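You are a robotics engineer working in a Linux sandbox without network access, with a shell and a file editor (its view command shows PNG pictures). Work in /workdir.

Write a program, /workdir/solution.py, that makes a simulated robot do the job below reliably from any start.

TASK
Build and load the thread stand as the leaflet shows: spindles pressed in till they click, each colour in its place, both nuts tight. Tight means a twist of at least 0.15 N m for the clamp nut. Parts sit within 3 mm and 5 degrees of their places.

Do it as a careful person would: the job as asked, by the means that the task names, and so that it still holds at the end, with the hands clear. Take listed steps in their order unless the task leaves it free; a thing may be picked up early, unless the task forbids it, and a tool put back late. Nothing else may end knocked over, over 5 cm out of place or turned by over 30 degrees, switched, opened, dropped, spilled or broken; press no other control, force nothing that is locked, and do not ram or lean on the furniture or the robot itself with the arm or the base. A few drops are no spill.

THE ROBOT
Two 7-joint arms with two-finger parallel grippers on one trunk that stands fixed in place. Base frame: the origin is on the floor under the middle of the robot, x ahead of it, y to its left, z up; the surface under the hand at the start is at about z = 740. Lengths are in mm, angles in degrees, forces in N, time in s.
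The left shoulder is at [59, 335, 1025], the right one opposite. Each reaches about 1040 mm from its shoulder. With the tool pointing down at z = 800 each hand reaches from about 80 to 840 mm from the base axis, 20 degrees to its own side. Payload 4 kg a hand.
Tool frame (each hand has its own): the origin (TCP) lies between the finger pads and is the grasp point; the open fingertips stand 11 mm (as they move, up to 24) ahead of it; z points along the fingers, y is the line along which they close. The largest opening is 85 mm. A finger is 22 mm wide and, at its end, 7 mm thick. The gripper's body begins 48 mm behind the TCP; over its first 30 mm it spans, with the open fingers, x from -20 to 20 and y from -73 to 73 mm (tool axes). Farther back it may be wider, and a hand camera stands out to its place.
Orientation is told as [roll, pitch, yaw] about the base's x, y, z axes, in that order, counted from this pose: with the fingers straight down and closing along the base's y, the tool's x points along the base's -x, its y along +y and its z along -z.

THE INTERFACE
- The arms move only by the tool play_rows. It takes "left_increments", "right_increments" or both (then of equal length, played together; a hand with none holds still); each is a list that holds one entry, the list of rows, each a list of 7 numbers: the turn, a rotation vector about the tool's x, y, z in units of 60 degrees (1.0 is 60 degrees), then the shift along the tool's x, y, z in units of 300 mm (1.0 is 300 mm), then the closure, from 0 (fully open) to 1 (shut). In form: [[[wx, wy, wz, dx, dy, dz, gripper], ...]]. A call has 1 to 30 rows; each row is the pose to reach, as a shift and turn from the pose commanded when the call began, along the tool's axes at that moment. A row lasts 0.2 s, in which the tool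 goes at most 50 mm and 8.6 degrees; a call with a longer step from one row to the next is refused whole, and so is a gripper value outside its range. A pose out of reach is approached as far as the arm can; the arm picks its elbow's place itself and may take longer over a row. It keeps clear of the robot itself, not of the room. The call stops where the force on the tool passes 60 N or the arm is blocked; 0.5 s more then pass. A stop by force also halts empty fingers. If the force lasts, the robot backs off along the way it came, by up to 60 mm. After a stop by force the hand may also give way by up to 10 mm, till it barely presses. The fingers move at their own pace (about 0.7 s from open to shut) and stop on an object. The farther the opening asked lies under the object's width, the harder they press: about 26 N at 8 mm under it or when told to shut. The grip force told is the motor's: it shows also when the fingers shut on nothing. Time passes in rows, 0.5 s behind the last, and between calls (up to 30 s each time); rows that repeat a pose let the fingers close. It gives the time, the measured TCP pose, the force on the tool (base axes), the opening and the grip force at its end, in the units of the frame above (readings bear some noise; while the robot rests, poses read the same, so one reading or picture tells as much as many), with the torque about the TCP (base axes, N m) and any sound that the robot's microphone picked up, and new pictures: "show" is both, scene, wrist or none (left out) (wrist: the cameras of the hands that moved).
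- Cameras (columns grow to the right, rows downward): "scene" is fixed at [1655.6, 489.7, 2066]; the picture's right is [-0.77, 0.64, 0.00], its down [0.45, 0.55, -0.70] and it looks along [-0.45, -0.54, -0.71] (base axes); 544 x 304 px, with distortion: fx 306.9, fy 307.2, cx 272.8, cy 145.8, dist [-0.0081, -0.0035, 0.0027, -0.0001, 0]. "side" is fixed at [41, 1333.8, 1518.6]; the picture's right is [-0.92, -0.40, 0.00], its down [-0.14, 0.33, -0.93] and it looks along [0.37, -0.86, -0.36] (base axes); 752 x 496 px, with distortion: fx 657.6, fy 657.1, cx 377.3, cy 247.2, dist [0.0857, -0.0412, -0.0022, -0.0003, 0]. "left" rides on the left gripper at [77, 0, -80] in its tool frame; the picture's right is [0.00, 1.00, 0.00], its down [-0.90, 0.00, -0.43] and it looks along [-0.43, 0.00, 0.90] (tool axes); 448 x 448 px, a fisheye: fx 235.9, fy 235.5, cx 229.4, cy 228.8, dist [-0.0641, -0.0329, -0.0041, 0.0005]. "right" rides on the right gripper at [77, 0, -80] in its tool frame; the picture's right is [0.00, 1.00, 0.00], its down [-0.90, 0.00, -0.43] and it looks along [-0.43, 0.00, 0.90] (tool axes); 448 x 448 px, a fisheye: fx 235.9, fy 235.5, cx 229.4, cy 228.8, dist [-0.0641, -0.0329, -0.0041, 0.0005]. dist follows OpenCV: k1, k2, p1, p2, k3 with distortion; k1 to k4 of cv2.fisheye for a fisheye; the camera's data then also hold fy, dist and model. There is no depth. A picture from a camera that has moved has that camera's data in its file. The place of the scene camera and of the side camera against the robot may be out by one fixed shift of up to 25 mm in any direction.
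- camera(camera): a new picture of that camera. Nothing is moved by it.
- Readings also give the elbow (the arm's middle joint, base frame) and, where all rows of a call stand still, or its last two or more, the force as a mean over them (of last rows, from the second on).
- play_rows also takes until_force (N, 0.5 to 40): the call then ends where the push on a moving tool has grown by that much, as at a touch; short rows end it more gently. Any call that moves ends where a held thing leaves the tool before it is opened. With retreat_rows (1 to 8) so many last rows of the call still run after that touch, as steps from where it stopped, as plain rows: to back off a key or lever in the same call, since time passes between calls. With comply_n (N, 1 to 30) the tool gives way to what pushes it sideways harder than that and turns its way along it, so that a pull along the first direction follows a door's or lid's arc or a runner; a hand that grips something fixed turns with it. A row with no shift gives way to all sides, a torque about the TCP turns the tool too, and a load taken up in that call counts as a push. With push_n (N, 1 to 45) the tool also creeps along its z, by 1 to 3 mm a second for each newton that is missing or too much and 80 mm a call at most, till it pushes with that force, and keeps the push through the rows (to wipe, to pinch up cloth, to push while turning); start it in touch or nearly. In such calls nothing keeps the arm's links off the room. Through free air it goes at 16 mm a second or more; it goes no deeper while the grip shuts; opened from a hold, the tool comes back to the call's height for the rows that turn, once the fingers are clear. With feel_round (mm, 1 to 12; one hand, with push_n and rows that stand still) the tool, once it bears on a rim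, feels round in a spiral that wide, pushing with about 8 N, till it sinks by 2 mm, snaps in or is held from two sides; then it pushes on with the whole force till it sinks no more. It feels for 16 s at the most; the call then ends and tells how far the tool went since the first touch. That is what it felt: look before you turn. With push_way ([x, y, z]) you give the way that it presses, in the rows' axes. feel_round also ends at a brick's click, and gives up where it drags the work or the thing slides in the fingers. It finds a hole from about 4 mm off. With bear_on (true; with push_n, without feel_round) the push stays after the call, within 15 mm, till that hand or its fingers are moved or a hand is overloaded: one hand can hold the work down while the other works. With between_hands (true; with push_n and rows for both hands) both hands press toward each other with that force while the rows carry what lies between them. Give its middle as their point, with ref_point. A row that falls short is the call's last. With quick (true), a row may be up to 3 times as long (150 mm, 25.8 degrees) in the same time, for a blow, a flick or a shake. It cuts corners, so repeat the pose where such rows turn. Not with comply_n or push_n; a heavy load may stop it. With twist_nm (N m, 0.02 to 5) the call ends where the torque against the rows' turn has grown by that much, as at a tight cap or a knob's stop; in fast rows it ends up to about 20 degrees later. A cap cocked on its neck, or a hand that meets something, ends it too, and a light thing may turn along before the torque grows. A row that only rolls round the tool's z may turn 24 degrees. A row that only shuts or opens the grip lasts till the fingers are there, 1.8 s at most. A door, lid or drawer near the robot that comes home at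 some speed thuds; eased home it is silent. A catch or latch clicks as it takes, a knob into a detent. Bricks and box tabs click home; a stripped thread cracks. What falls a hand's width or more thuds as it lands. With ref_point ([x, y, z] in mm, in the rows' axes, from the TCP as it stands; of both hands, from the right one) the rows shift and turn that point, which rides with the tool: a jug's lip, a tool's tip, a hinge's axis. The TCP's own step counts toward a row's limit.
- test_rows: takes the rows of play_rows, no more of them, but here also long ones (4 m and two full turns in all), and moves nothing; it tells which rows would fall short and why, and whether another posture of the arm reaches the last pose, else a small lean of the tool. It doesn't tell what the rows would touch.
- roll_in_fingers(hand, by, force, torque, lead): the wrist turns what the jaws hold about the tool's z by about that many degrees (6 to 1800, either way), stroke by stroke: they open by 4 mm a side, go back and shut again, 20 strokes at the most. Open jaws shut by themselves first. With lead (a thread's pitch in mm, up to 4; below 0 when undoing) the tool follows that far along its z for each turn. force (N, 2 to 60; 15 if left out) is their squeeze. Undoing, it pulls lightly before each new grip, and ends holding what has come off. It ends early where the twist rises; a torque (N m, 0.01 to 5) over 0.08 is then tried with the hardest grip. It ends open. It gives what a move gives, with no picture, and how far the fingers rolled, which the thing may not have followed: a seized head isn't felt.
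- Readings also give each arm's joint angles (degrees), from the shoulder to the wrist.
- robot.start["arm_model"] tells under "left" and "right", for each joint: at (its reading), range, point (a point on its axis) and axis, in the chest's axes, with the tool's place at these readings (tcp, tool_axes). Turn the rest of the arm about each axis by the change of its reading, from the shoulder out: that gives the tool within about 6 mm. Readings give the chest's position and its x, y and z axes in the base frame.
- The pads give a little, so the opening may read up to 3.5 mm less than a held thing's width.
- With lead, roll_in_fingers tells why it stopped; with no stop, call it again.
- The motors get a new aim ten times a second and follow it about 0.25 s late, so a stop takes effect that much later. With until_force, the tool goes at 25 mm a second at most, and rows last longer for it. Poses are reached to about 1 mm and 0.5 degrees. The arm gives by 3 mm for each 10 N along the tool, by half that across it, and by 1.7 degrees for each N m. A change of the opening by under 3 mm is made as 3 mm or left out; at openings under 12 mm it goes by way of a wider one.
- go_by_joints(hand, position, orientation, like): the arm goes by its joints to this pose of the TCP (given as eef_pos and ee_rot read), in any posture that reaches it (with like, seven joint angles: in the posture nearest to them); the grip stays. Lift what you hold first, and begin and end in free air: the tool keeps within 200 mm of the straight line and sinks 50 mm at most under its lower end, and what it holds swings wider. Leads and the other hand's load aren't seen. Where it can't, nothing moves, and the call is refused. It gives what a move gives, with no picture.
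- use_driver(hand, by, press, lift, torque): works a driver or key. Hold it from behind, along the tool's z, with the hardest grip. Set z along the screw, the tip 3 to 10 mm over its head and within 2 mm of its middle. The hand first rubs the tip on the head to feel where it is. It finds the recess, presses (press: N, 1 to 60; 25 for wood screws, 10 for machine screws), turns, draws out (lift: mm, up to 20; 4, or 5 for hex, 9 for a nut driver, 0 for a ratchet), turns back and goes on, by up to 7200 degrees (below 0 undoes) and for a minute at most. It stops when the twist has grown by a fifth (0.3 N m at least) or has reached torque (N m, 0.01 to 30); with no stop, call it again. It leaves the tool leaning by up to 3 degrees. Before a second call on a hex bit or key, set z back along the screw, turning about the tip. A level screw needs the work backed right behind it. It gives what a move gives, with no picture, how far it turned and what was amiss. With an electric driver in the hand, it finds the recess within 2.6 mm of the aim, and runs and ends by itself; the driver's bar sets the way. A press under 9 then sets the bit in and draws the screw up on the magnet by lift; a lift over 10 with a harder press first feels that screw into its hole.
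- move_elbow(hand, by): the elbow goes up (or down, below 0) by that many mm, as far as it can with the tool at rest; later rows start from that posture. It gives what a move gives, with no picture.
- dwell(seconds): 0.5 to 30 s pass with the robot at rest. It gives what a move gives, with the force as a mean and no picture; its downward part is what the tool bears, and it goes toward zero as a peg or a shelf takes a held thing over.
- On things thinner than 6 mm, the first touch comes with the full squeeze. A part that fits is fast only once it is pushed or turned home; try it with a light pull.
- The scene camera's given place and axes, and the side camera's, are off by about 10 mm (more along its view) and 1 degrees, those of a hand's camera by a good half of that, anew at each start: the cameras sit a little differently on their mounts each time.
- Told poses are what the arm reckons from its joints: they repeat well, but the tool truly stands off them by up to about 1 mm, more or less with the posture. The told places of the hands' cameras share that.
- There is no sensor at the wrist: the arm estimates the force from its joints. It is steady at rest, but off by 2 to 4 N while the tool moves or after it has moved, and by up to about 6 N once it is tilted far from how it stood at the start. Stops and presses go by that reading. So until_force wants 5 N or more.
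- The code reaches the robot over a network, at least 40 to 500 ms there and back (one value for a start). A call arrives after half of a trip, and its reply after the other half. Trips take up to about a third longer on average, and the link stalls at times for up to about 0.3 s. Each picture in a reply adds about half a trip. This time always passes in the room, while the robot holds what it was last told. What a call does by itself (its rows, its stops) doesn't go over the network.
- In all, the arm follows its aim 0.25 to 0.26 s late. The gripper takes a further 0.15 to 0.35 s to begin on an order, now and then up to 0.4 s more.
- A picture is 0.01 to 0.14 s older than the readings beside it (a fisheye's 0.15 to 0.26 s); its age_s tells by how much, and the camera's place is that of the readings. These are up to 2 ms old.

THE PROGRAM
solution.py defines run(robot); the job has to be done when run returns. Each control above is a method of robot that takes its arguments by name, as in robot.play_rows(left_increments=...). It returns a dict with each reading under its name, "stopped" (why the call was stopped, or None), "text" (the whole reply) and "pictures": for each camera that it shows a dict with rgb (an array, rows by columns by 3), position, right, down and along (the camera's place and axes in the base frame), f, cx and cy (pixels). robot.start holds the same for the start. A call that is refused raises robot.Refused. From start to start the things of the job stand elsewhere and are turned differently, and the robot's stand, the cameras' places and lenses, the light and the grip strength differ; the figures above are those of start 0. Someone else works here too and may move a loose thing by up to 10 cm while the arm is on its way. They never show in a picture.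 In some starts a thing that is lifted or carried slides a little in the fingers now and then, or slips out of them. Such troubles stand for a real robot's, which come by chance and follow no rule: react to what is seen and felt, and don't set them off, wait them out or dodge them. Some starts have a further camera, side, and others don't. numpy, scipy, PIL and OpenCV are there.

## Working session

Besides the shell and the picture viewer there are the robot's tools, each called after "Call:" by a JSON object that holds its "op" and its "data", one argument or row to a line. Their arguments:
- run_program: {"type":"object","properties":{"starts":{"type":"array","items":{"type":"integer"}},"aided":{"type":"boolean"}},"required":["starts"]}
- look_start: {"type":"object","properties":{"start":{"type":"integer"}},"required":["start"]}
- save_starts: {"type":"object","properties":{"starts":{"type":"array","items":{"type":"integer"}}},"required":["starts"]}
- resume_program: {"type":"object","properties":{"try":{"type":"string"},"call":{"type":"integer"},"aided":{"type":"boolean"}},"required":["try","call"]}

Start 0 reads:
time: 0.0
left_eef_pos: [509.2, 189.5, 1003.7]
left_ee_rot: [-0.1, 0.0, 0.0]
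left_wrist_force: [0.0, 0.0, 0.0]
left_torque: [0.0, 0.0, 0.0]
left_finger_gap: 85.3
left_grasp_force: 0.0
left_joint angles: [-11.6, 31.5, -47.7, 82.6, 23.4, 76.2, 142.6]
left_elbow: [270.0, 380.9, 1386.1]
right_eef_pos: [472.6, -269.5, 1077.1]
right_ee_rot: [0.1, -0.1, 0.3]
right_wrist_force: [0.0, 0.0, 0.0]
right_torque: [0.0, 0.0, 0.0]
right_finger_gap: 85.3
right_grasp_force: 0.0
right_joint angles: [-36.7, 31.5, -76.1, 82.4, 30.4, 89.2, 142.8]
right_elbow: [226.0, -466.1, 1387.0]
chest position: [0.0, 0.1, 1024.8]
chest axes: [[1.0, 0.0004, 0.0], [-0.0004, 1.0, 0.0], [0.0, 0.0, 1.0]]
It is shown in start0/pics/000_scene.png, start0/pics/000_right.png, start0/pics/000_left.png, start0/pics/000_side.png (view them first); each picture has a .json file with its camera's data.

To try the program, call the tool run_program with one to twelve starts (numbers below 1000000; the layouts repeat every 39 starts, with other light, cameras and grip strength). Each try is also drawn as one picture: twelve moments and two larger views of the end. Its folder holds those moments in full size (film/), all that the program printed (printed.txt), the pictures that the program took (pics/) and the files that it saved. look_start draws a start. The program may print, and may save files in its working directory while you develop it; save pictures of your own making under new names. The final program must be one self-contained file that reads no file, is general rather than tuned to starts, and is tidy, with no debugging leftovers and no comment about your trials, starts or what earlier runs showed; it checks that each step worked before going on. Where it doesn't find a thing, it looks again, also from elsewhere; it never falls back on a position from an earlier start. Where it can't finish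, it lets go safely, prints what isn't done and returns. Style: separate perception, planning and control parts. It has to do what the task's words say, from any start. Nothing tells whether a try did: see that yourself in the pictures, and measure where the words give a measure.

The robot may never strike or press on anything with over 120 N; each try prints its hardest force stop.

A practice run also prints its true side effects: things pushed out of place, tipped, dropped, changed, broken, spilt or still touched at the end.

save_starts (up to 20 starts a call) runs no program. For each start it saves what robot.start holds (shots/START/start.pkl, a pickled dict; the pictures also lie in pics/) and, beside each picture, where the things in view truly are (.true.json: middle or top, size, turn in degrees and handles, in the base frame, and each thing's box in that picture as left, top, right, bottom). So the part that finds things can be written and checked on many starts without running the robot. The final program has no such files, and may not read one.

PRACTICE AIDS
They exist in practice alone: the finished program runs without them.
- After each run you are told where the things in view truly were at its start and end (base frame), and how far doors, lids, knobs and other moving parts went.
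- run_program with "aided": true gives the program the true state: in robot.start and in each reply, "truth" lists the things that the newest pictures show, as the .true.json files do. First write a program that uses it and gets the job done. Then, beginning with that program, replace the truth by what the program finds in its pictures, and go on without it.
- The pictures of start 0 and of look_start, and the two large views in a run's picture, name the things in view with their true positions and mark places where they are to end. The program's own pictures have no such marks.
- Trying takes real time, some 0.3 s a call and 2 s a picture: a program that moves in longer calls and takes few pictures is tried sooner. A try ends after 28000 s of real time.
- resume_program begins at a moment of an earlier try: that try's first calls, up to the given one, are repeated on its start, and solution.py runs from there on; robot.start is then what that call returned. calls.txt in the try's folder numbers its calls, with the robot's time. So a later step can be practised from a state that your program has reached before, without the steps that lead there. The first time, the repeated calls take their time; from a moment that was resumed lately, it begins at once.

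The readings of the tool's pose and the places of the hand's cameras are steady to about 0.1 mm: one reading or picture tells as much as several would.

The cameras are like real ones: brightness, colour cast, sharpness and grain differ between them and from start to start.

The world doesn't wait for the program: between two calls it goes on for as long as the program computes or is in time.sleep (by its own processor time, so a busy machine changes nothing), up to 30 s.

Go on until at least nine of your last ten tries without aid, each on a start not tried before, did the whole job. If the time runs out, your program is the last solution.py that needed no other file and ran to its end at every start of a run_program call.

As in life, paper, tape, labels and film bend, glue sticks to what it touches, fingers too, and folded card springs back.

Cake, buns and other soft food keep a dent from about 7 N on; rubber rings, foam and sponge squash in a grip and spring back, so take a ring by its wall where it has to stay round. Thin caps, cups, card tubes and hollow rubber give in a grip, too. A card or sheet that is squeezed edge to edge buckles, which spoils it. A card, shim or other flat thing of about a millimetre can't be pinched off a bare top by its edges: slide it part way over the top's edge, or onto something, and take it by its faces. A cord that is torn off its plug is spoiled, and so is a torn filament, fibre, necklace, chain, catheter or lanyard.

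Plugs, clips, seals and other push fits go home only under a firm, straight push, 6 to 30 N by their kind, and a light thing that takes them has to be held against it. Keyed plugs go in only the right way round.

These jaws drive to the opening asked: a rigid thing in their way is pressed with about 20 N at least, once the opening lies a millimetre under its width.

```bash
cd /workdir; ls -laR . | head -60; nproc; free -g; python3 -V; for f in start0/pics/*.json; do echo $f; cat $f; echo; done
```

```text
.:
total 16
drwxr-xr-x  4 agent agent 4096 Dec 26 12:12 .
drwxr-xr-x 22 root  root  4096 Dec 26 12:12 ..
drwxr-xr-x  2 agent agent 4096 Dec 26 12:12 pics
drwxr-xr-x  3 agent agent 4096 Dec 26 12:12 start0

./pics:
total 8
drwxr-xr-x 2 agent agent 4096 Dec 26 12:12 .
drwxr-xr-x 4 agent agent 4096 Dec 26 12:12 ..

./start0:
total 12
drwxr-xr-x 3 agent agent 4096 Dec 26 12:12 .
drwxr-xr-x 4 agent agent 4096 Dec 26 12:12 ..
drwxr-xr-x 2 agent agent 4096 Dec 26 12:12 pics

./start0/pics:
total 1392
drwxr-xr-x 2 agent agent   4096 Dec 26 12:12 .
drwxr-xr-x 3 agent agent   4096 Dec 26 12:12 ..
-rw-r--r-- 1 agent agent    272 Jan  1  1970 000_left.json
-rw-r--r-- 1 agent agent 272693 Jan  1  1970 000_left.png
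-rw-r--r-- 1 agent agent    272 Jan  1  1970 000_right.json
-rw-r--r-- 1 agent agent 297586 Jan  1  1970 000_right.png
-rw-r--r-- 1 agent agent    277 Jan  1  1970 000_scene.json
-rw-r--r-- 1 agent agent 254808 Jan  1  1970 000_scene.png
-rw-r--r-- 1 agent agent    277 Jan  1  1970 000_side.json
-rw-r--r-- 1 agent agent 567354 Jan  1  1970 000_side.png
2
               total        used        free      shared  buff/cache   available
Mem:               3           0           3           0           0           3
Swap:              0           0           0
Python 3.13.15
start0/pics/000_left.json
{"position": [432.6, 189.2, 1082.7], "right": [0.0002, 1.0, -0.0006], "down": [0.9032, 0.0001, 0.4293], "along": [0.4293, -0.0006, -0.9032], "f": 235.9, "cx": 229.4, "cy": 228.8, "fy": 235.5, "dist": [-0.0641, -0.0329, -0.0041, 0.0005], "model": "fisheye", "age_s": 0.228}
start0/pics/000_right.json
{"position": [396.6, -269.9, 1157.1], "right": [-0.0054, 1.0, 0.0027], "down": [0.9021, 0.0037, 0.4315], "along": [0.4315, 0.0048, -0.9021], "f": 235.9, "cx": 229.4, "cy": 228.8, "fy": 235.5, "dist": [-0.0641, -0.0329, -0.0041, 0.0005], "model": "fisheye", "age_s": 0.206}
start0/pics/000_scene.json
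{"position": [1655.6, 489.7, 2066.0], "right": [-0.7709, 0.6369, 0.0], "down": [0.4525, 0.5477, -0.7037], "along": [-0.4482, -0.5425, -0.7105], "f": 306.9, "cx": 272.8, "cy": 145.8, "fy": 307.2, "dist": [-0.0081, -0.0035, 0.0027, -0.0001, 0], "model": "radial", "age_s": 0.069}
start0/pics/000_side.json
{"position": [41.0, 1333.8, 1518.6], "right": [-0.9177, -0.3972, 0.0], "down": [-0.1426, 0.3294, -0.9334], "along": [0.3707, -0.8566, -0.3589], "f": 657.6, "cx": 377.3, "cy": 247.2, "fy": 657.1, "dist": [0.0857, -0.0412, -0.0022, -0.0003, 0], "model": "radial", "age_s": 0.064}
```

View /workdir/start0/pics/000_scene.png

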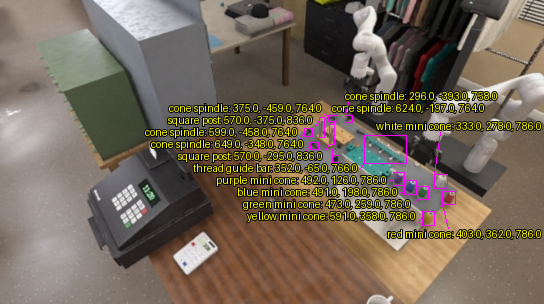

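View /workdir/start0/pics/000_right.png

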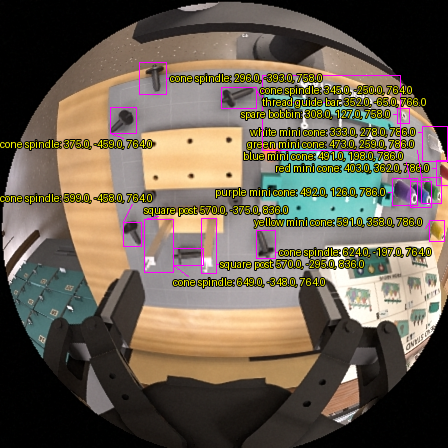

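View /workdir/start0/pics/000_left.png

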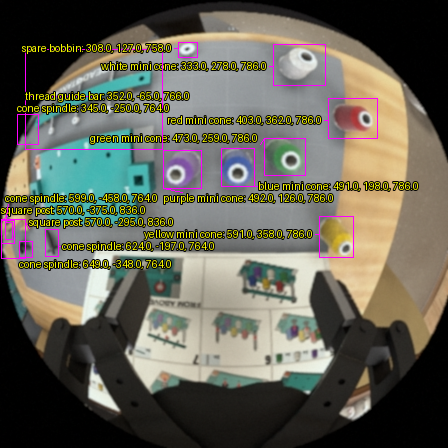

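View /workdir/start0/pics/000_side.png

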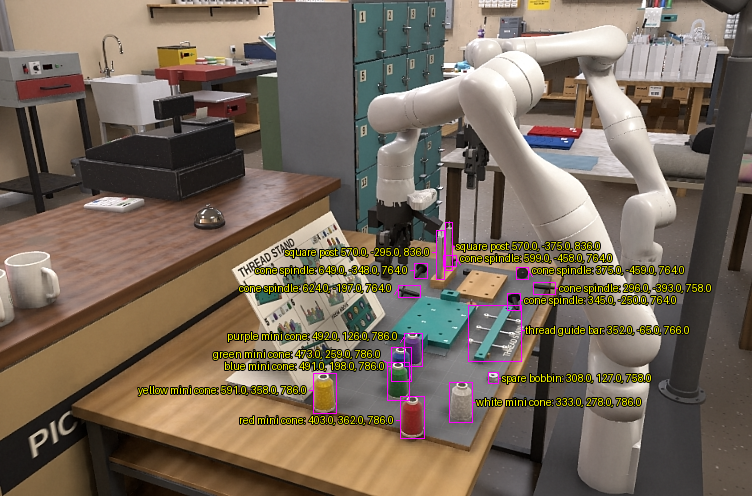

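Call:
{"op": "save_starts", "data": {
  "starts": [0,1,2,3,4,5,6,7,8,9,10,11,12,13,14,15,16,17,18,19]
}}

```text
shots/0: start.pkl, pics/000_scene.true.json, pics/000_right.true.json, pics/000_left.true.json, pics/000_side.true.json
shots/1: start.pkl, pics/000_scene.true.json, pics/000_right.true.json, pics/000_left.true.json, pics/000_side.true.json
shots/2: start.pkl, pics/000_scene.true.json, pics/000_right.true.json, pics/000_left.true.json, pics/000_side.true.json
shots/3: start.pkl, pics/000_scene.true.json, pics/000_right.true.json, pics/000_left.true.json, pics/000_side.true.json
shots/4: start.pkl, pics/000_scene.true.json, pics/000_right.true.json, pics/000_left.true.json, pics/000_side.true.json
shots/5: start.pkl, pics/000_scene.true.json, pics/000_right.true.json, pics/000_left.true.json, pics/000_side.true.json
shots/6: start.pkl, pics/000_scene.true.json, pics/000_right.true.json, pics/000_left.true.json, pics/000_side.true.json
shots/7: start.pkl, pics/000_scene.true.json, pics/000_right.true.json, pics/000_left.true.json, pics/000_side.true.json
shots/8: start.pkl, pics/000_scene.true.json, pics/000_right.true.json, pics/000_left.true.json, pics/000_side.true.json
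shots/9: start.pkl, pics/000_scene.true.json, pics/000_right.true.json, pics/000_left.true.json, pics/000_side.true.json
shots/10: start.pkl, pics/000_scene.true.json, pics/000_right.true.json, pics/000_left.true.json, pics/000_side.true.json
shots/11: start.pkl, pics/000_scene.true.json, pics/000_right.true.json, pics/000_left.true.json, pics/000_side.true.json
shots/12: start.pkl, pics/000_scene.true.json, pics/000_right.true.json, pics/000_left.true.json, pics/000_side.true.json
shots/13: start.pkl, pics/000_scene.true.json, pics/000_right.true.json, pics/000_left.true.json, pics/000_side.true.json
shots/14: start.pkl, pics/000_scene.true.json, pics/000_right.true.json, pics/000_left.true.json, pics/000_side.true.json
shots/15: start.pkl, pics/000_scene.true.json, pics/000_right.true.json, pics/000_left.true.json, pics/000_side.true.json
shots/16: start.pkl, pics/000_scene.true.json, pics/000_right.true.json, pics/000_left.true.json, pics/000_side.true.json
shots/17: start.pkl, pics/000_scene.true.json, pics/000_right.true.json, pics/000_left.true.json, pics/000_side.true.json
shots/18: start.pkl, pics/000_scene.true.json, pics/000_right.true.json, pics/000_left.true.json, pics/000_side.true.json
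shots/19: start.pkl, pics/000_scene.true.json, pics/000_right.true.json, pics/000_left.true.json, pics/000_side.true.json
```

Call:
{"op": "save_starts", "data": {
  "starts": [20,21,22,23,24,25,26,27,28,29,30,31,32,33,34,35,36,37,38]
}}

```text
shots/20: start.pkl, pics/000_scene.true.json, pics/000_right.true.json, pics/000_left.true.json, pics/000_side.true.json
shots/21: start.pkl, pics/000_scene.true.json, pics/000_right.true.json, pics/000_left.true.json, pics/000_side.true.json
shots/22: start.pkl, pics/000_scene.true.json, pics/000_right.true.json, pics/000_left.true.json, pics/000_side.true.json
shots/23: start.pkl, pics/000_scene.true.json, pics/000_right.true.json, pics/000_left.true.json, pics/000_side.true.json
shots/24: start.pkl, pics/000_scene.true.json, pics/000_right.true.json, pics/000_left.true.json, pics/000_side.true.json
shots/25: start.pkl, pics/000_scene.true.json, pics/000_right.true.json, pics/000_left.true.json, pics/000_side.true.json
shots/26: start.pkl, pics/000_scene.true.json, pics/000_right.true.json, pics/000_left.true.json, pics/000_side.true.json
shots/27: start.pkl, pics/000_scene.true.json, pics/000_right.true.json, pics/000_left.true.json, pics/000_side.true.json
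shots/28: start.pkl, pics/000_scene.true.json, pics/000_right.true.json, pics/000_left.true.json, pics/000_side.true.json
shots/29: start.pkl, pics/000_scene.true.json, pics/000_right.true.json, pics/000_left.true.json, pics/000_side.true.json
shots/30: start.pkl, pics/000_scene.true.json, pics/000_right.true.json, pics/000_left.true.json, pics/000_side.true.json
shots/31: start.pkl, pics/000_scene.true.json, pics/000_right.true.json, pics/000_left.true.json, pics/000_side.true.json
shots/32: start.pkl, pics/000_scene.true.json, pics/000_right.true.json, pics/000_left.true.json, pics/000_side.true.json
shots/33: start.pkl, pics/000_scene.true.json, pics/000_right.true.json, pics/000_left.true.json, pics/000_side.true.json
shots/34: start.pkl, pics/000_scene.true.json, pics/000_right.true.json, pics/000_left.true.json, pics/000_side.true.json
shots/35: start.pkl, pics/000_scene.true.json, pics/000_right.true.json, pics/000_left.true.json, pics/000_side.true.json
shots/36: start.pkl, pics/000_scene.true.json, pics/000_right.true.json, pics/000_left.true.json, pics/000_side.true.json
shots/37: start.pkl, pics/000_scene.true.json, pics/000_right.true.json, pics/000_left.true.json, pics/000_side.true.json
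shots/38: start.pkl, pics/000_scene.true.json, pics/000_right.true.json, pics/000_left.true.json, pics/000_side.true.json
```

```bash
cd /workdir; ls shots/0 shots/0/pics; for c in right left side scene; do cat shots/0/pics/000_$c.true.json; echo; done; python3 -c "
import pickle
d=pickle.load(open('shots/0/start.pkl','rb'))
for k,v in d.items():
    if k=='pictures':
        for c,p in v.items(): print(c,{a:(b if a!='rgb' else b.shape) for a,b in p.items()})
    else: print(k,':',v)
"; pip list 2>/dev/null
```

```text
shots/0:
pics
start.pkl

shots/0/pics:
000_left.json
000_left.png
000_left.true.json
000_right.json
000_right.png
000_right.true.json
000_scene.json
000_scene.png
000_scene.true.json
000_side.json
000_side.png
000_side.true.json
{"time_s": 0.0, "things": [{"name": "red mini cone", "centre": [403.0, 362.0, 786.0], "size": [44.0, 42.0, 68.0], "yaw": -179.0, "tilt": 0, "foot_top_z": [752.0, 820.0], "box": [436, 160, 453, 185]}, {"name": "yellow mini cone", "centre": [591.0, 358.0, 786.0], "size": [44.0, 42.0, 68.0], "yaw": 175.0, "tilt": 0, "foot_top_z": [752.0, 820.0], "box": [429, 220, 444, 241]}, {"name": "blue mini cone", "centre": [491.0, 198.0, 786.0], "size": [44.0, 42.0, 68.0], "yaw": 175.0, "tilt": 0, "foot_top_z": [752.0, 820.0], "box": [410, 181, 431, 207]}, {"name": "green mini cone", "centre": [473.0, 259.0, 786.0], "size": [44.0, 42.0, 68.0], "yaw": 80.0, "tilt": 0, "foot_top_z": [752.0, 820.0], "box": [421, 177, 441, 203]}, {"name": "white mini cone", "centre": [333.0, 278.0, 786.0], "size": [44.0, 42.0, 68.0], "yaw": -94.0, "tilt": 0, "foot_top_z": [752.0, 820.0], "box": [422, 126, 447, 161]}, {"name": "purple mini cone", "centre": [492.0, 126.0, 786.0], "size": [44.0, 42.0, 68.0], "yaw": -38.0, "tilt": 0, "foot_top_z": [752.0, 820.0], "box":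 [392, 178, 417, 205]}, {"name": "square post", "centre": [570.0, -295.0, 836.0], "size": [14.0, 14.0, 169.0], "yaw": -90.0, "tilt": 0, "foot_top_z": [752.0, 921.0], "box": [201, 218, 216, 273]}, {"name": "square post", "centre": [570.0, -375.0, 836.0], "size": [14.0, 14.0, 169.0], "yaw": -90.0, "tilt": 0, "foot_top_z": [752.0, 921.0], "box": [144, 219, 173, 272]}, {"name": "thread guide bar", "centre": [352.0, -65.0, 766.0], "size": [284.0, 92.0, 8.0], "yaw": -90.0, "tilt": 0, "foot_top_z": [762.0, 770.0], "box": [262, 75, 400, 150]}, {"name": "spare bobbin", "centre": [308.0, 127.0, 758.0], "size": [21.0, 20.0, 12.0], "yaw": 171.0, "tilt": 0, "foot_top_z": [752.0, 763.0], "box": [397, 108, 409, 123]}, {"name": "cone spindle", "centre": [649.0, -348.0, 764.0], "size": [34.0, 33.0, 59.0], "yaw": 177.0, "tilt": 106, "foot_top_z": [740.0, 788.0], "box": [173, 248, 203, 265]}, {"name": "cone spindle", "centre": [345.0, -250.0, 764.0], "size": [34.0, 33.0, 59.0], "yaw": -154.0, "tilt": 106, "foot_top_z": [740.0, 788.0], "box": [221, 87, 256, 108]}, {"name": "cone spindle", "centre": [599.0, -458.0, 764.0], "size": [34.0, 33.0, 59.0], "yaw": 101.0, "tilt": 106, "foot_top_z": [740.0, 788.0], "box": [123, 222, 141, 246]}, {"name": "cone spindle", "centre": [624.0, -197.0, 764.0], "size": [34.0, 33.0, 59.0], "yaw": -68.0, "tilt": 106, "foot_top_z": [740.0, 788.0], "box": [256, 230, 275, 258]}, {"name": "cone spindle", "centre": [375.0, -459.0, 764.0], "size": [34.0, 33.0, 59.0], "yaw": 28.0, "tilt": 106, "foot_top_z": [740.0, 788.0], "box": [110, 107, 136, 133]}, {"name": "cone spindle", "centre": [296.0, -393.0, 758.0], "size": [34.0, 33.0, 59.0], "yaw": 98.0, "tilt": 90, "foot_top_z": [742.0, 775.0], "box": [139, 62, 166, 94]}]}
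{"time_s": 0.0, "things": [{"name": "red mini cone", "centre": [403.0, 362.0, 786.0], "size": [44.0, 42.0, 68.0], "yaw": -179.0, "tilt": 0, "foot_top_z": [752.0, 820.0], "box": [328, 98, 377, 138]}, {"name": "yellow mini cone", "centre": [591.0, 358.0, 786.0], "size": [44.0, 42.0, 68.0], "yaw": 175.0, "tilt": 0, "foot_top_z": [752.0, 820.0], "box": [319, 216, 353, 257]}, {"name": "blue mini cone", "centre": [491.0, 198.0, 786.0], "size": [44.0, 42.0, 68.0], "yaw": 175.0, "tilt": 0, "foot_top_z": [752.0, 820.0], "box": [221, 148, 254, 186]}, {"name": "green mini cone", "centre": [473.0, 259.0, 786.0], "size": [44.0, 42.0, 68.0], "yaw": 80.0, "tilt": 0, "foot_top_z": [752.0, 820.0], "box": [264, 138, 305, 175]}, {"name": "white mini cone", "centre": [333.0, 278.0, 786.0], "size": [44.0, 42.0, 68.0], "yaw": -94.0, "tilt": 0, "foot_top_z": [752.0, 820.0], "box": [273, 44, 325, 85]}, {"name": "purple mini cone", "centre": [492.0, 126.0, 786.0], "size": [44.0, 42.0, 68.0], "yaw": -38.0, "tilt": 0, "foot_top_z": [752.0, 820.0], "box": [163, 150, 201, 188]}, {"name": "square post", "centre": [570.0, -295.0, 836.0], "size": [14.0, 14.0, 169.0], "yaw": -90.0, "tilt": 0, "foot_top_z": [752.0, 921.0], "box": [1, 219, 25, 258]}, {"name": "square post", "centre": [570.0, -375.0, 836.0], "size": [14.0, 14.0, 169.0], "yaw": -90.0, "tilt": 0, "foot_top_z": [752.0, 921.0], "box": [1, 220, 14, 243]}, {"name": "thread guide bar", "centre": [352.0, -65.0, 766.0], "size": [284.0, 92.0, 8.0], "yaw": -90.0, "tilt": 0, "foot_top_z": [762.0, 770.0], "box": [25, 49, 162, 149]}, {"name": "spare bobbin", "centre": [308.0, 127.0, 758.0], "size": [21.0, 20.0, 12.0], "yaw": 171.0, "tilt": 0, "foot_top_z": [752.0, 763.0], "box": [178, 42, 197, 57]}, {"name": "cone spindle", "centre": [649.0, -348.0, 764.0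], "size": [34.0, 33.0, 59.0], "yaw": 177.0, "tilt": 106, "foot_top_z": [740.0, 788.0], "box": [19, 241, 32, 257]}, {"name": "cone spindle", "centre": [345.0, -250.0, 764.0], "size": [34.0, 33.0, 59.0], "yaw": -154.0, "tilt": 106, "foot_top_z": [740.0, 788.0], "box": [17, 114, 38, 144]}, {"name": "cone spindle", "centre": [599.0, -458.0, 764.0], "size": [34.0, 33.0, 59.0], "yaw": 101.0, "tilt": 106, "foot_top_z": [740.0, 788.0], "box": [5, 222, 12, 239]}, {"name": "cone spindle", "centre": [624.0, -197.0, 764.0], "size": [34.0, 33.0, 59.0], "yaw": -68.0, "tilt": 106, "foot_top_z": [740.0, 788.0], "box": [45, 229, 58, 256]}, {"name": "cone spindle", "centre": [375.0, -459.0, 764.0], "size": [34.0, 33.0, 59.0], "yaw": 28.0, "tilt": 106, "foot_top_z": [740.0, 788.0]}, {"name": "cone spindle", "centre": [296.0, -393.0, 758.0], "size": [34.0, 33.0, 59.0], "yaw": 98.0, "tilt": 90, "foot_top_z": [742.0, 775.0]}]}
{"time_s": 0.0, "things": [{"name": "red mini cone", "centre": [403.0, 362.0, 786.0], "size": [44.0, 42.0, 68.0], "yaw": -179.0, "tilt": 0, "foot_top_z": [752.0, 820.0], "box": [400, 396, 424, 438]}, {"name": "yellow mini cone", "centre": [591.0, 358.0, 786.0], "size": [44.0, 42.0, 68.0], "yaw": 175.0, "tilt": 0, "foot_top_z": [752.0, 820.0], "box": [313, 373, 336, 413]}, {"name": "blue mini cone", "centre": [491.0, 198.0, 786.0], "size": [44.0, 42.0, 68.0], "yaw": 175.0, "tilt": 0, "foot_top_z": [752.0, 820.0], "box": [391, 347, 411, 381]}, {"name": "green mini cone", "centre": [473.0, 259.0, 786.0], "size": [44.0, 42.0, 68.0], "yaw": 80.0, "tilt": 0, "foot_top_z": [752.0, 820.0], "box": [387, 362, 409, 400]}, {"name": "white mini cone", "centre": [333.0, 278.0, 786.0], "size": [44.0, 42.0, 68.0], "yaw": -94.0, "tilt": 0, "foot_top_z": [752.0, 820.0], "box": [449, 382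, 472, 422]}, {"name": "purple mini cone", "centre": [492.0, 126.0, 786.0], "size": [44.0, 42.0, 68.0], "yaw": -38.0, "tilt": 0, "foot_top_z": [752.0, 820.0], "box": [404, 333, 422, 366]}, {"name": "square post", "centre": [570.0, -295.0, 836.0], "size": [14.0, 14.0, 169.0], "yaw": -90.0, "tilt": 0, "foot_top_z": [752.0, 921.0], "box": [436, 230, 444, 279]}, {"name": "square post", "centre": [570.0, -375.0, 836.0], "size": [14.0, 14.0, 169.0], "yaw": -90.0, "tilt": 0, "foot_top_z": [752.0, 921.0], "box": [445, 222, 452, 270]}, {"name": "thread guide bar", "centre": [352.0, -65.0, 766.0], "size": [284.0, 92.0, 8.0], "yaw": -90.0, "tilt": 0, "foot_top_z": [762.0, 770.0], "box": [468, 305, 521, 361]}, {"name": "spare bobbin", "centre": [308.0, 127.0, 758.0], "size": [21.0, 20.0, 12.0], "yaw": 171.0, "tilt": 0, "foot_top_z": [752.0, 763.0], "box": [488, 372, 498, 383]}, {"name": "cone spindle", "centre": [649.0, -348.0, 764.0], "size": [34.0, 33.0, 59.0], "yaw": 177.0, "tilt": 106, "foot_top_z": [740.0, 788.0], "box": [414, 263, 427, 278]}, {"name": "cone spindle", "centre": [345.0, -250.0, 764.0], "size": [34.0, 33.0, 59.0], "yaw": -154.0, "tilt": 106, "foot_top_z": [740.0, 788.0], "box": [507, 293, 520, 310]}, {"name": "cone spindle", "centre": [599.0, -458.0, 764.0], "size": [34.0, 33.0, 59.0], "yaw": 101.0, "tilt": 106, "foot_top_z": [740.0, 788.0], "box": [443, 255, 456, 266]}, {"name": "cone spindle", "centre": [624.0, -197.0, 764.0], "size": [34.0, 33.0, 59.0], "yaw": -68.0, "tilt": 106, "foot_top_z": [740.0, 788.0], "box": [398, 285, 420, 297]}, {"name": "cone spindle", "centre": [375.0, -459.0, 764.0], "size": [34.0, 33.0, 59.0], "yaw": 28.0, "tilt": 106, "foot_top_z": [740.0, 788.0], "box": [516, 267, 528, 279]}, {"name": "cone spindle", "centre": [296.0, -393.0, 758.0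], "size": [34.0, 33.0, 59.0], "yaw": 98.0, "tilt": 90, "foot_top_z": [742.0, 775.0], "box": [533, 282, 555, 294]}]}
{"time_s": 0.0, "things": [{"name": "red mini cone", "centre": [403.0, 362.0, 786.0], "size": [44.0, 42.0, 68.0], "yaw": -179.0, "tilt": 0, "foot_top_z": [752.0, 820.0], "box": [442, 191, 455, 204]}, {"name": "yellow mini cone", "centre": [591.0, 358.0, 786.0], "size": [44.0, 42.0, 68.0], "yaw": 175.0, "tilt": 0, "foot_top_z": [752.0, 820.0], "box": [422, 211, 434, 225]}, {"name": "blue mini cone", "centre": [491.0, 198.0, 786.0], "size": [44.0, 42.0, 68.0], "yaw": 175.0, "tilt": 0, "foot_top_z": [752.0, 820.0], "box": [404, 180, 416, 194]}, {"name": "green mini cone", "centre": [473.0, 259.0, 786.0], "size": [44.0, 42.0, 68.0], "yaw": 80.0, "tilt": 0, "foot_top_z": [752.0, 820.0], "box": [417, 186, 428, 199]}, {"name": "white mini cone", "centre": [333.0, 278.0, 786.0], "size": [44.0, 42.0, 68.0], "yaw": -94.0, "tilt": 0, "foot_top_z": [752.0, 820.0], "box": [434, 174, 447, 188]}, {"name": "purple mini cone", "centre": [492.0, 126.0, 786.0], "size": [44.0, 42.0, 68.0], "yaw": -38.0, "tilt": 0, "foot_top_z": [752.0, 820.0], "box": [393, 172, 404, 185]}, {"name": "square post", "centre": [570.0, -295.0, 836.0], "size": [14.0, 14.0, 169.0], "yaw": -90.0, "tilt": 0, "foot_top_z": [752.0, 921.0], "box": [329, 124, 334, 144]}, {"name": "square post", "centre": [570.0, -375.0, 836.0], "size": [14.0, 14.0, 169.0], "yaw": -90.0, "tilt": 0, "foot_top_z": [752.0, 921.0], "box": [319, 117, 324, 137]}, {"name": "thread guide bar", "centre": [352.0, -65.0, 766.0], "size": [284.0, 92.0, 8.0], "yaw": -90.0, "tilt": 0, "foot_top_z": [762.0, 770.0], "box": [364, 135, 406, 163]}, {"name": "spare bobbin", "centre": [308.0, 127.0, 758.0], "size": [21.0, 20.0, 12.0], "yaw": 171.0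, "tilt": 0, "foot_top_z": [752.0, 763.0]}, {"name": "cone spindle", "centre": [649.0, -348.0, 764.0], "size": [34.0, 33.0, 59.0], "yaw": 177.0, "tilt": 106, "foot_top_z": [740.0, 788.0], "box": [310, 142, 318, 149]}, {"name": "cone spindle", "centre": [345.0, -250.0, 764.0], "size": [34.0, 33.0, 59.0], "yaw": -154.0, "tilt": 106, "foot_top_z": [740.0, 788.0]}, {"name": "cone spindle", "centre": [599.0, -458.0, 764.0], "size": [34.0, 33.0, 59.0], "yaw": 101.0, "tilt": 106, "foot_top_z": [740.0, 788.0], "box": [304, 128, 312, 136]}, {"name": "cone spindle", "centre": [624.0, -197.0, 764.0], "size": [34.0, 33.0, 59.0], "yaw": -68.0, "tilt": 106, "foot_top_z": [740.0, 788.0], "box": [332, 155, 339, 162]}, {"name": "cone spindle", "centre": [375.0, -459.0, 764.0], "size": [34.0, 33.0, 59.0], "yaw": 28.0, "tilt": 106, "foot_top_z": [740.0, 788.0], "box": [328, 115, 337, 121]}, {"name": "cone spindle", "centre": [296.0, -393.0, 758.0], "size": [34.0, 33.0, 59.0], "yaw": 98.0, "tilt": 90, "foot_top_z": [742.0, 775.0], "box": [345, 115, 352, 122]}]}
stopped : None
text : time: 0.0
left_eef_pos: [509.2, 189.5, 1003.7]
left_ee_rot: [-0.1, 0.0, 0.0]
left_wrist_force: [0.0, 0.0, 0.0]
left_torque: [0.0, 0.0, 0.0]
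left_finger_gap: 85.3
left_grasp_force: 0.0
left_joint angles: [-11.6, 31.5, -47.7, 82.6, 23.4, 76.2, 142.6]
left_elbow: [270.0, 380.9, 1386.1]
right_eef_pos: [472.6, -269.5, 1077.1]
right_ee_rot: [0.1, -0.1, 0.3]
right_wrist_force: [0.0, 0.0, 0.0]
right_torque: [0.0, 0.0, 0.0]
right_finger_gap: 85.3
right_grasp_force: 0.0
right_joint angles: [-36.7, 31.5, -76.1, 82.4, 30.4, 89.2, 142.8]
right_elbow: [226.0, -466.1, 1387.0]
chest position: [0.0, 0.1, 1024.8]
chest axes: [[1.0, 0.0004, 0.0], [-0.0004, 1.0, 0.0], [0.0, 0.0, 1.0]]
time : 0.0
left_eef_pos : [509.2, 189.5, 1003.7]
left_ee_rot : [-0.1, 0.0, 0.0]
left_wrist_force : [0.0, 0.0, 0.0]
left_torque : [0.0, 0.0, 0.0]
left_finger_gap : 85.3
left_grasp_force : 0.0
left_joint angles : [-11.6, 31.5, -47.7, 82.6, 23.4, 76.2, 142.6]
left_elbow : [270.0, 380.9, 1386.1]
right_eef_pos : [472.6, -269.5, 1077.1]
right_ee_rot : [0.1, -0.1, 0.3]
right_wrist_force : [0.0, 0.0, 0.0]
right_torque : [0.0, 0.0, 0.0]
right_finger_gap : 85.3
right_grasp_force : 0.0
right_joint angles : [-36.7, 31.5, -76.1, 82.4, 30.4, 89.2, 142.8]
right_elbow : [226.0, -466.1, 1387.0]
chest position : [0.0, 0.1, 1024.8]
chest axes : [[1.0, 0.0004, 0.0], [-0.0004, 1.0, 0.0], [0.0, 0.0, 1.0]]
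scene {'position': array([1655.6,  489.7, 2066. ]), 'right': array([-0.7709,  0.6369,  0.    ]), 'down': array([ 0.4525,  0.5477, -0.7037]), 'along': array([-0.4482, -0.5425, -0.7105]), 'f': 306.9, 'cx': 272.8, 'cy': 145.8, 'fy': 307.2, 'dist': array([-0.0081, -0.0035,  0.0027, -0.0001,  0.    ]), 'model': 'radial', 'age_s': 0.069, 'rgb': (304, 544, 3)}
right {'position': array([ 396.6, -269.9, 1157.1]), 'right': array([-0.0054,  1.    ,  0.0027]), 'down': array([0.9021, 0.0037, 0.4315]), 'along': array([ 0.4315,  0.0048, -0.9021]), 'f': 235.9, 'cx': 229.4, 'cy': 228.8, 'fy': 235.5, 'dist': array([-0.0641, -0.0329, -0.0041,  0.0005]), 'model': 'fisheye', 'age_s': 0.206, 'rgb': (448, 448, 3)}
left {'position': array([ 432.6,  189.2, 1082.7]), 'right': array([ 2.e-04,  1.e+00, -6.e-04]), 'down': array([9.032e-01, 1.000e-04, 4.293e-01]), 'along': array([ 4.293e-01, -6.000e-04, -9.032e-01]), 'f': 235.9, 'cx': 229.4, 'cy': 228.8, 'fy': 235.5, 'dist': array([-0.0641, -0.0329, -0.0041,  0.0005]), 'model': 'fisheye', 'age_s': 0.228, 'rgb': (448, 448, 3)}
side {'position': array([  41. , 1333.8, 1518.6]), 'right': array([-0.9177, -0.3972,  0.    ]), 'down': array([-0.1426,  0.3294, -0.9334]), 'along': array([ 0.3707, -0.8566, -0.3589]), 'f': 657.6, 'cx': 377.3, 'cy': 247.2, 'fy': 657.1, 'dist': array([ 0.0857, -0.0412, -0.0022, -0.0003,  0.    ]), 'model': 'radial', 'age_s': 0.064, 'rgb': (496, 752, 3)}
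arm_model : {'left': {'at': [-11.55, 31.55, -47.68, 82.55, 23.43, 76.16, 142.58], 'range': [[-175.0, 175.0], [-126.0, 126.0], [-175.0, 175.0], [2.0, 145.0], [-175.0, 175.0], [-117.0, 117.0], [-175.0, 175.0]], 'point': [[60.0, 330.0, -128.4], [58.9, 335.3, 0.0], [165.5, 363.6, 179.3], [270.3, 380.6, 361.0], [427.8, 252.5, 313.7], [509.4, 189.7, 288.4], [509.2, 189.4, 121.0]], 'axis': [[0.0, 0.0, -1.0], [-0.2003, 0.9797, 0.0], [0.5126, 0.1048, 0.8522], [0.4825, 0.7859, -0.3868], [0.7707, -0.5907, -0.2389], [0.6082, 0.7938, -0.0009], [-0.0003, -0.0009, -1.0]], 'slides': [False, False, False, False, False, False, False], 'tcp': [509.2, 189.3, -21.1], 'tool_axes': [[-1.0, 0.0006, 0.0003], [0.0006, 1.0, -0.0009], [-0.0003, -0.0009, -1.0]]}, 'right': {'at': [-36.7, 31.48, -76.06, 82.36, 30.42, 89.17, 142.84], 'range': [[-175.0, 175.0], [-126.0, 126.0], [-175.0, 175.0], [2.0, 145.0], [-175.0, 175.0], [-117.0, 117.0], [-175.0, 175.0]], 'point': [[60.0, -330.0, -128.4], [56.8, -334.3, 0.0], [141.1, -405.1, 179.4], [225.8, -466.3, 362.1], [388.0, -335.2, 363.0], [471.9, -270.6, 361.8], [472.2, -270.1, 194.3]], 'axis': [[0.0, 0.0, 1.0], [0.5976, 0.8018, 0.0], [-0.4187, 0.312, -0.8528], [-0.5197, 0.6878, 0.5068], [-0.7938, -0.6081, 0.0112], [-0.6081, 0.7938, 0.0005], [-0.0024, -0.0024, 1.0]], 'slides': [False, False, False, False, False, False, False], 'tcp': [472.6, -269.8, 52.3], 'tool_axes': [[-1.0, -0.0051, -0.0024], [-0.0051, 1.0, 0.0024], [0.0024, 0.0024, -1.0]]}}
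```

```bash
cd /workdir; python3 -c "
import numpy, scipy, cv2, PIL
print(numpy.__version__, scipy.__version__, cv2.__version__, PIL.__version__)
"; python3 -c "import matplotlib" ; python3 -c "import torch"; python3 -c "import sklearn"; python3 -c "import skimage"; python3 -c "import mujoco"; which gcc g++ cc
mkdir -p v; python3 -c "
import pickle,cv2
d=pickle.load(open('shots/0/start.pkl','rb'))
for c,p in d['pictures'].items():
    im=p['rgb'][:,:,::-1]
    if c=='side': im=im[190:470,210:580]; s=4
    elif c=='scene': im=im[100:260,280:480]; s=6
    else: s=3
    cv2.imwrite('v/%s.png'%c,cv2.resize(im,None,fx=s,fy=s,interpolation=cv2.INTER_CUBIC))
"
```

```text
2.3.5 1.16.1 4.12.0 12.3.0Traceback (most recent call last):
  File "<string>", line 1, in <module>
    import matplotlib
ModuleNotFoundError: No module named 'matplotlib'
Traceback (most recent call last):
  File "<string>", line 1, in <module>
    import torch
ModuleNotFoundError: No module named 'torch'
Traceback (most recent call last):
  File "<string>", line 1, in <module>
    import sklearn
ModuleNotFoundError: No module named 'sklearn'
Traceback (most recent call last):
  File "<string>", line 1, in <module>
    import skimage
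ModuleNotFoundError: No module named 'skimage'
which: no gcc in (/usr/local/sbin:/usr/local/bin:/usr/sbin:/usr/bin:/sbin:/bin)
which: no g++ in (/usr/local/sbin:/usr/local/bin:/usr/sbin:/usr/bin:/sbin:/bin)
which: no cc in (/usr/local/sbin:/usr/local/bin:/usr/sbin:/usr/bin:/sbin:/bin)
```

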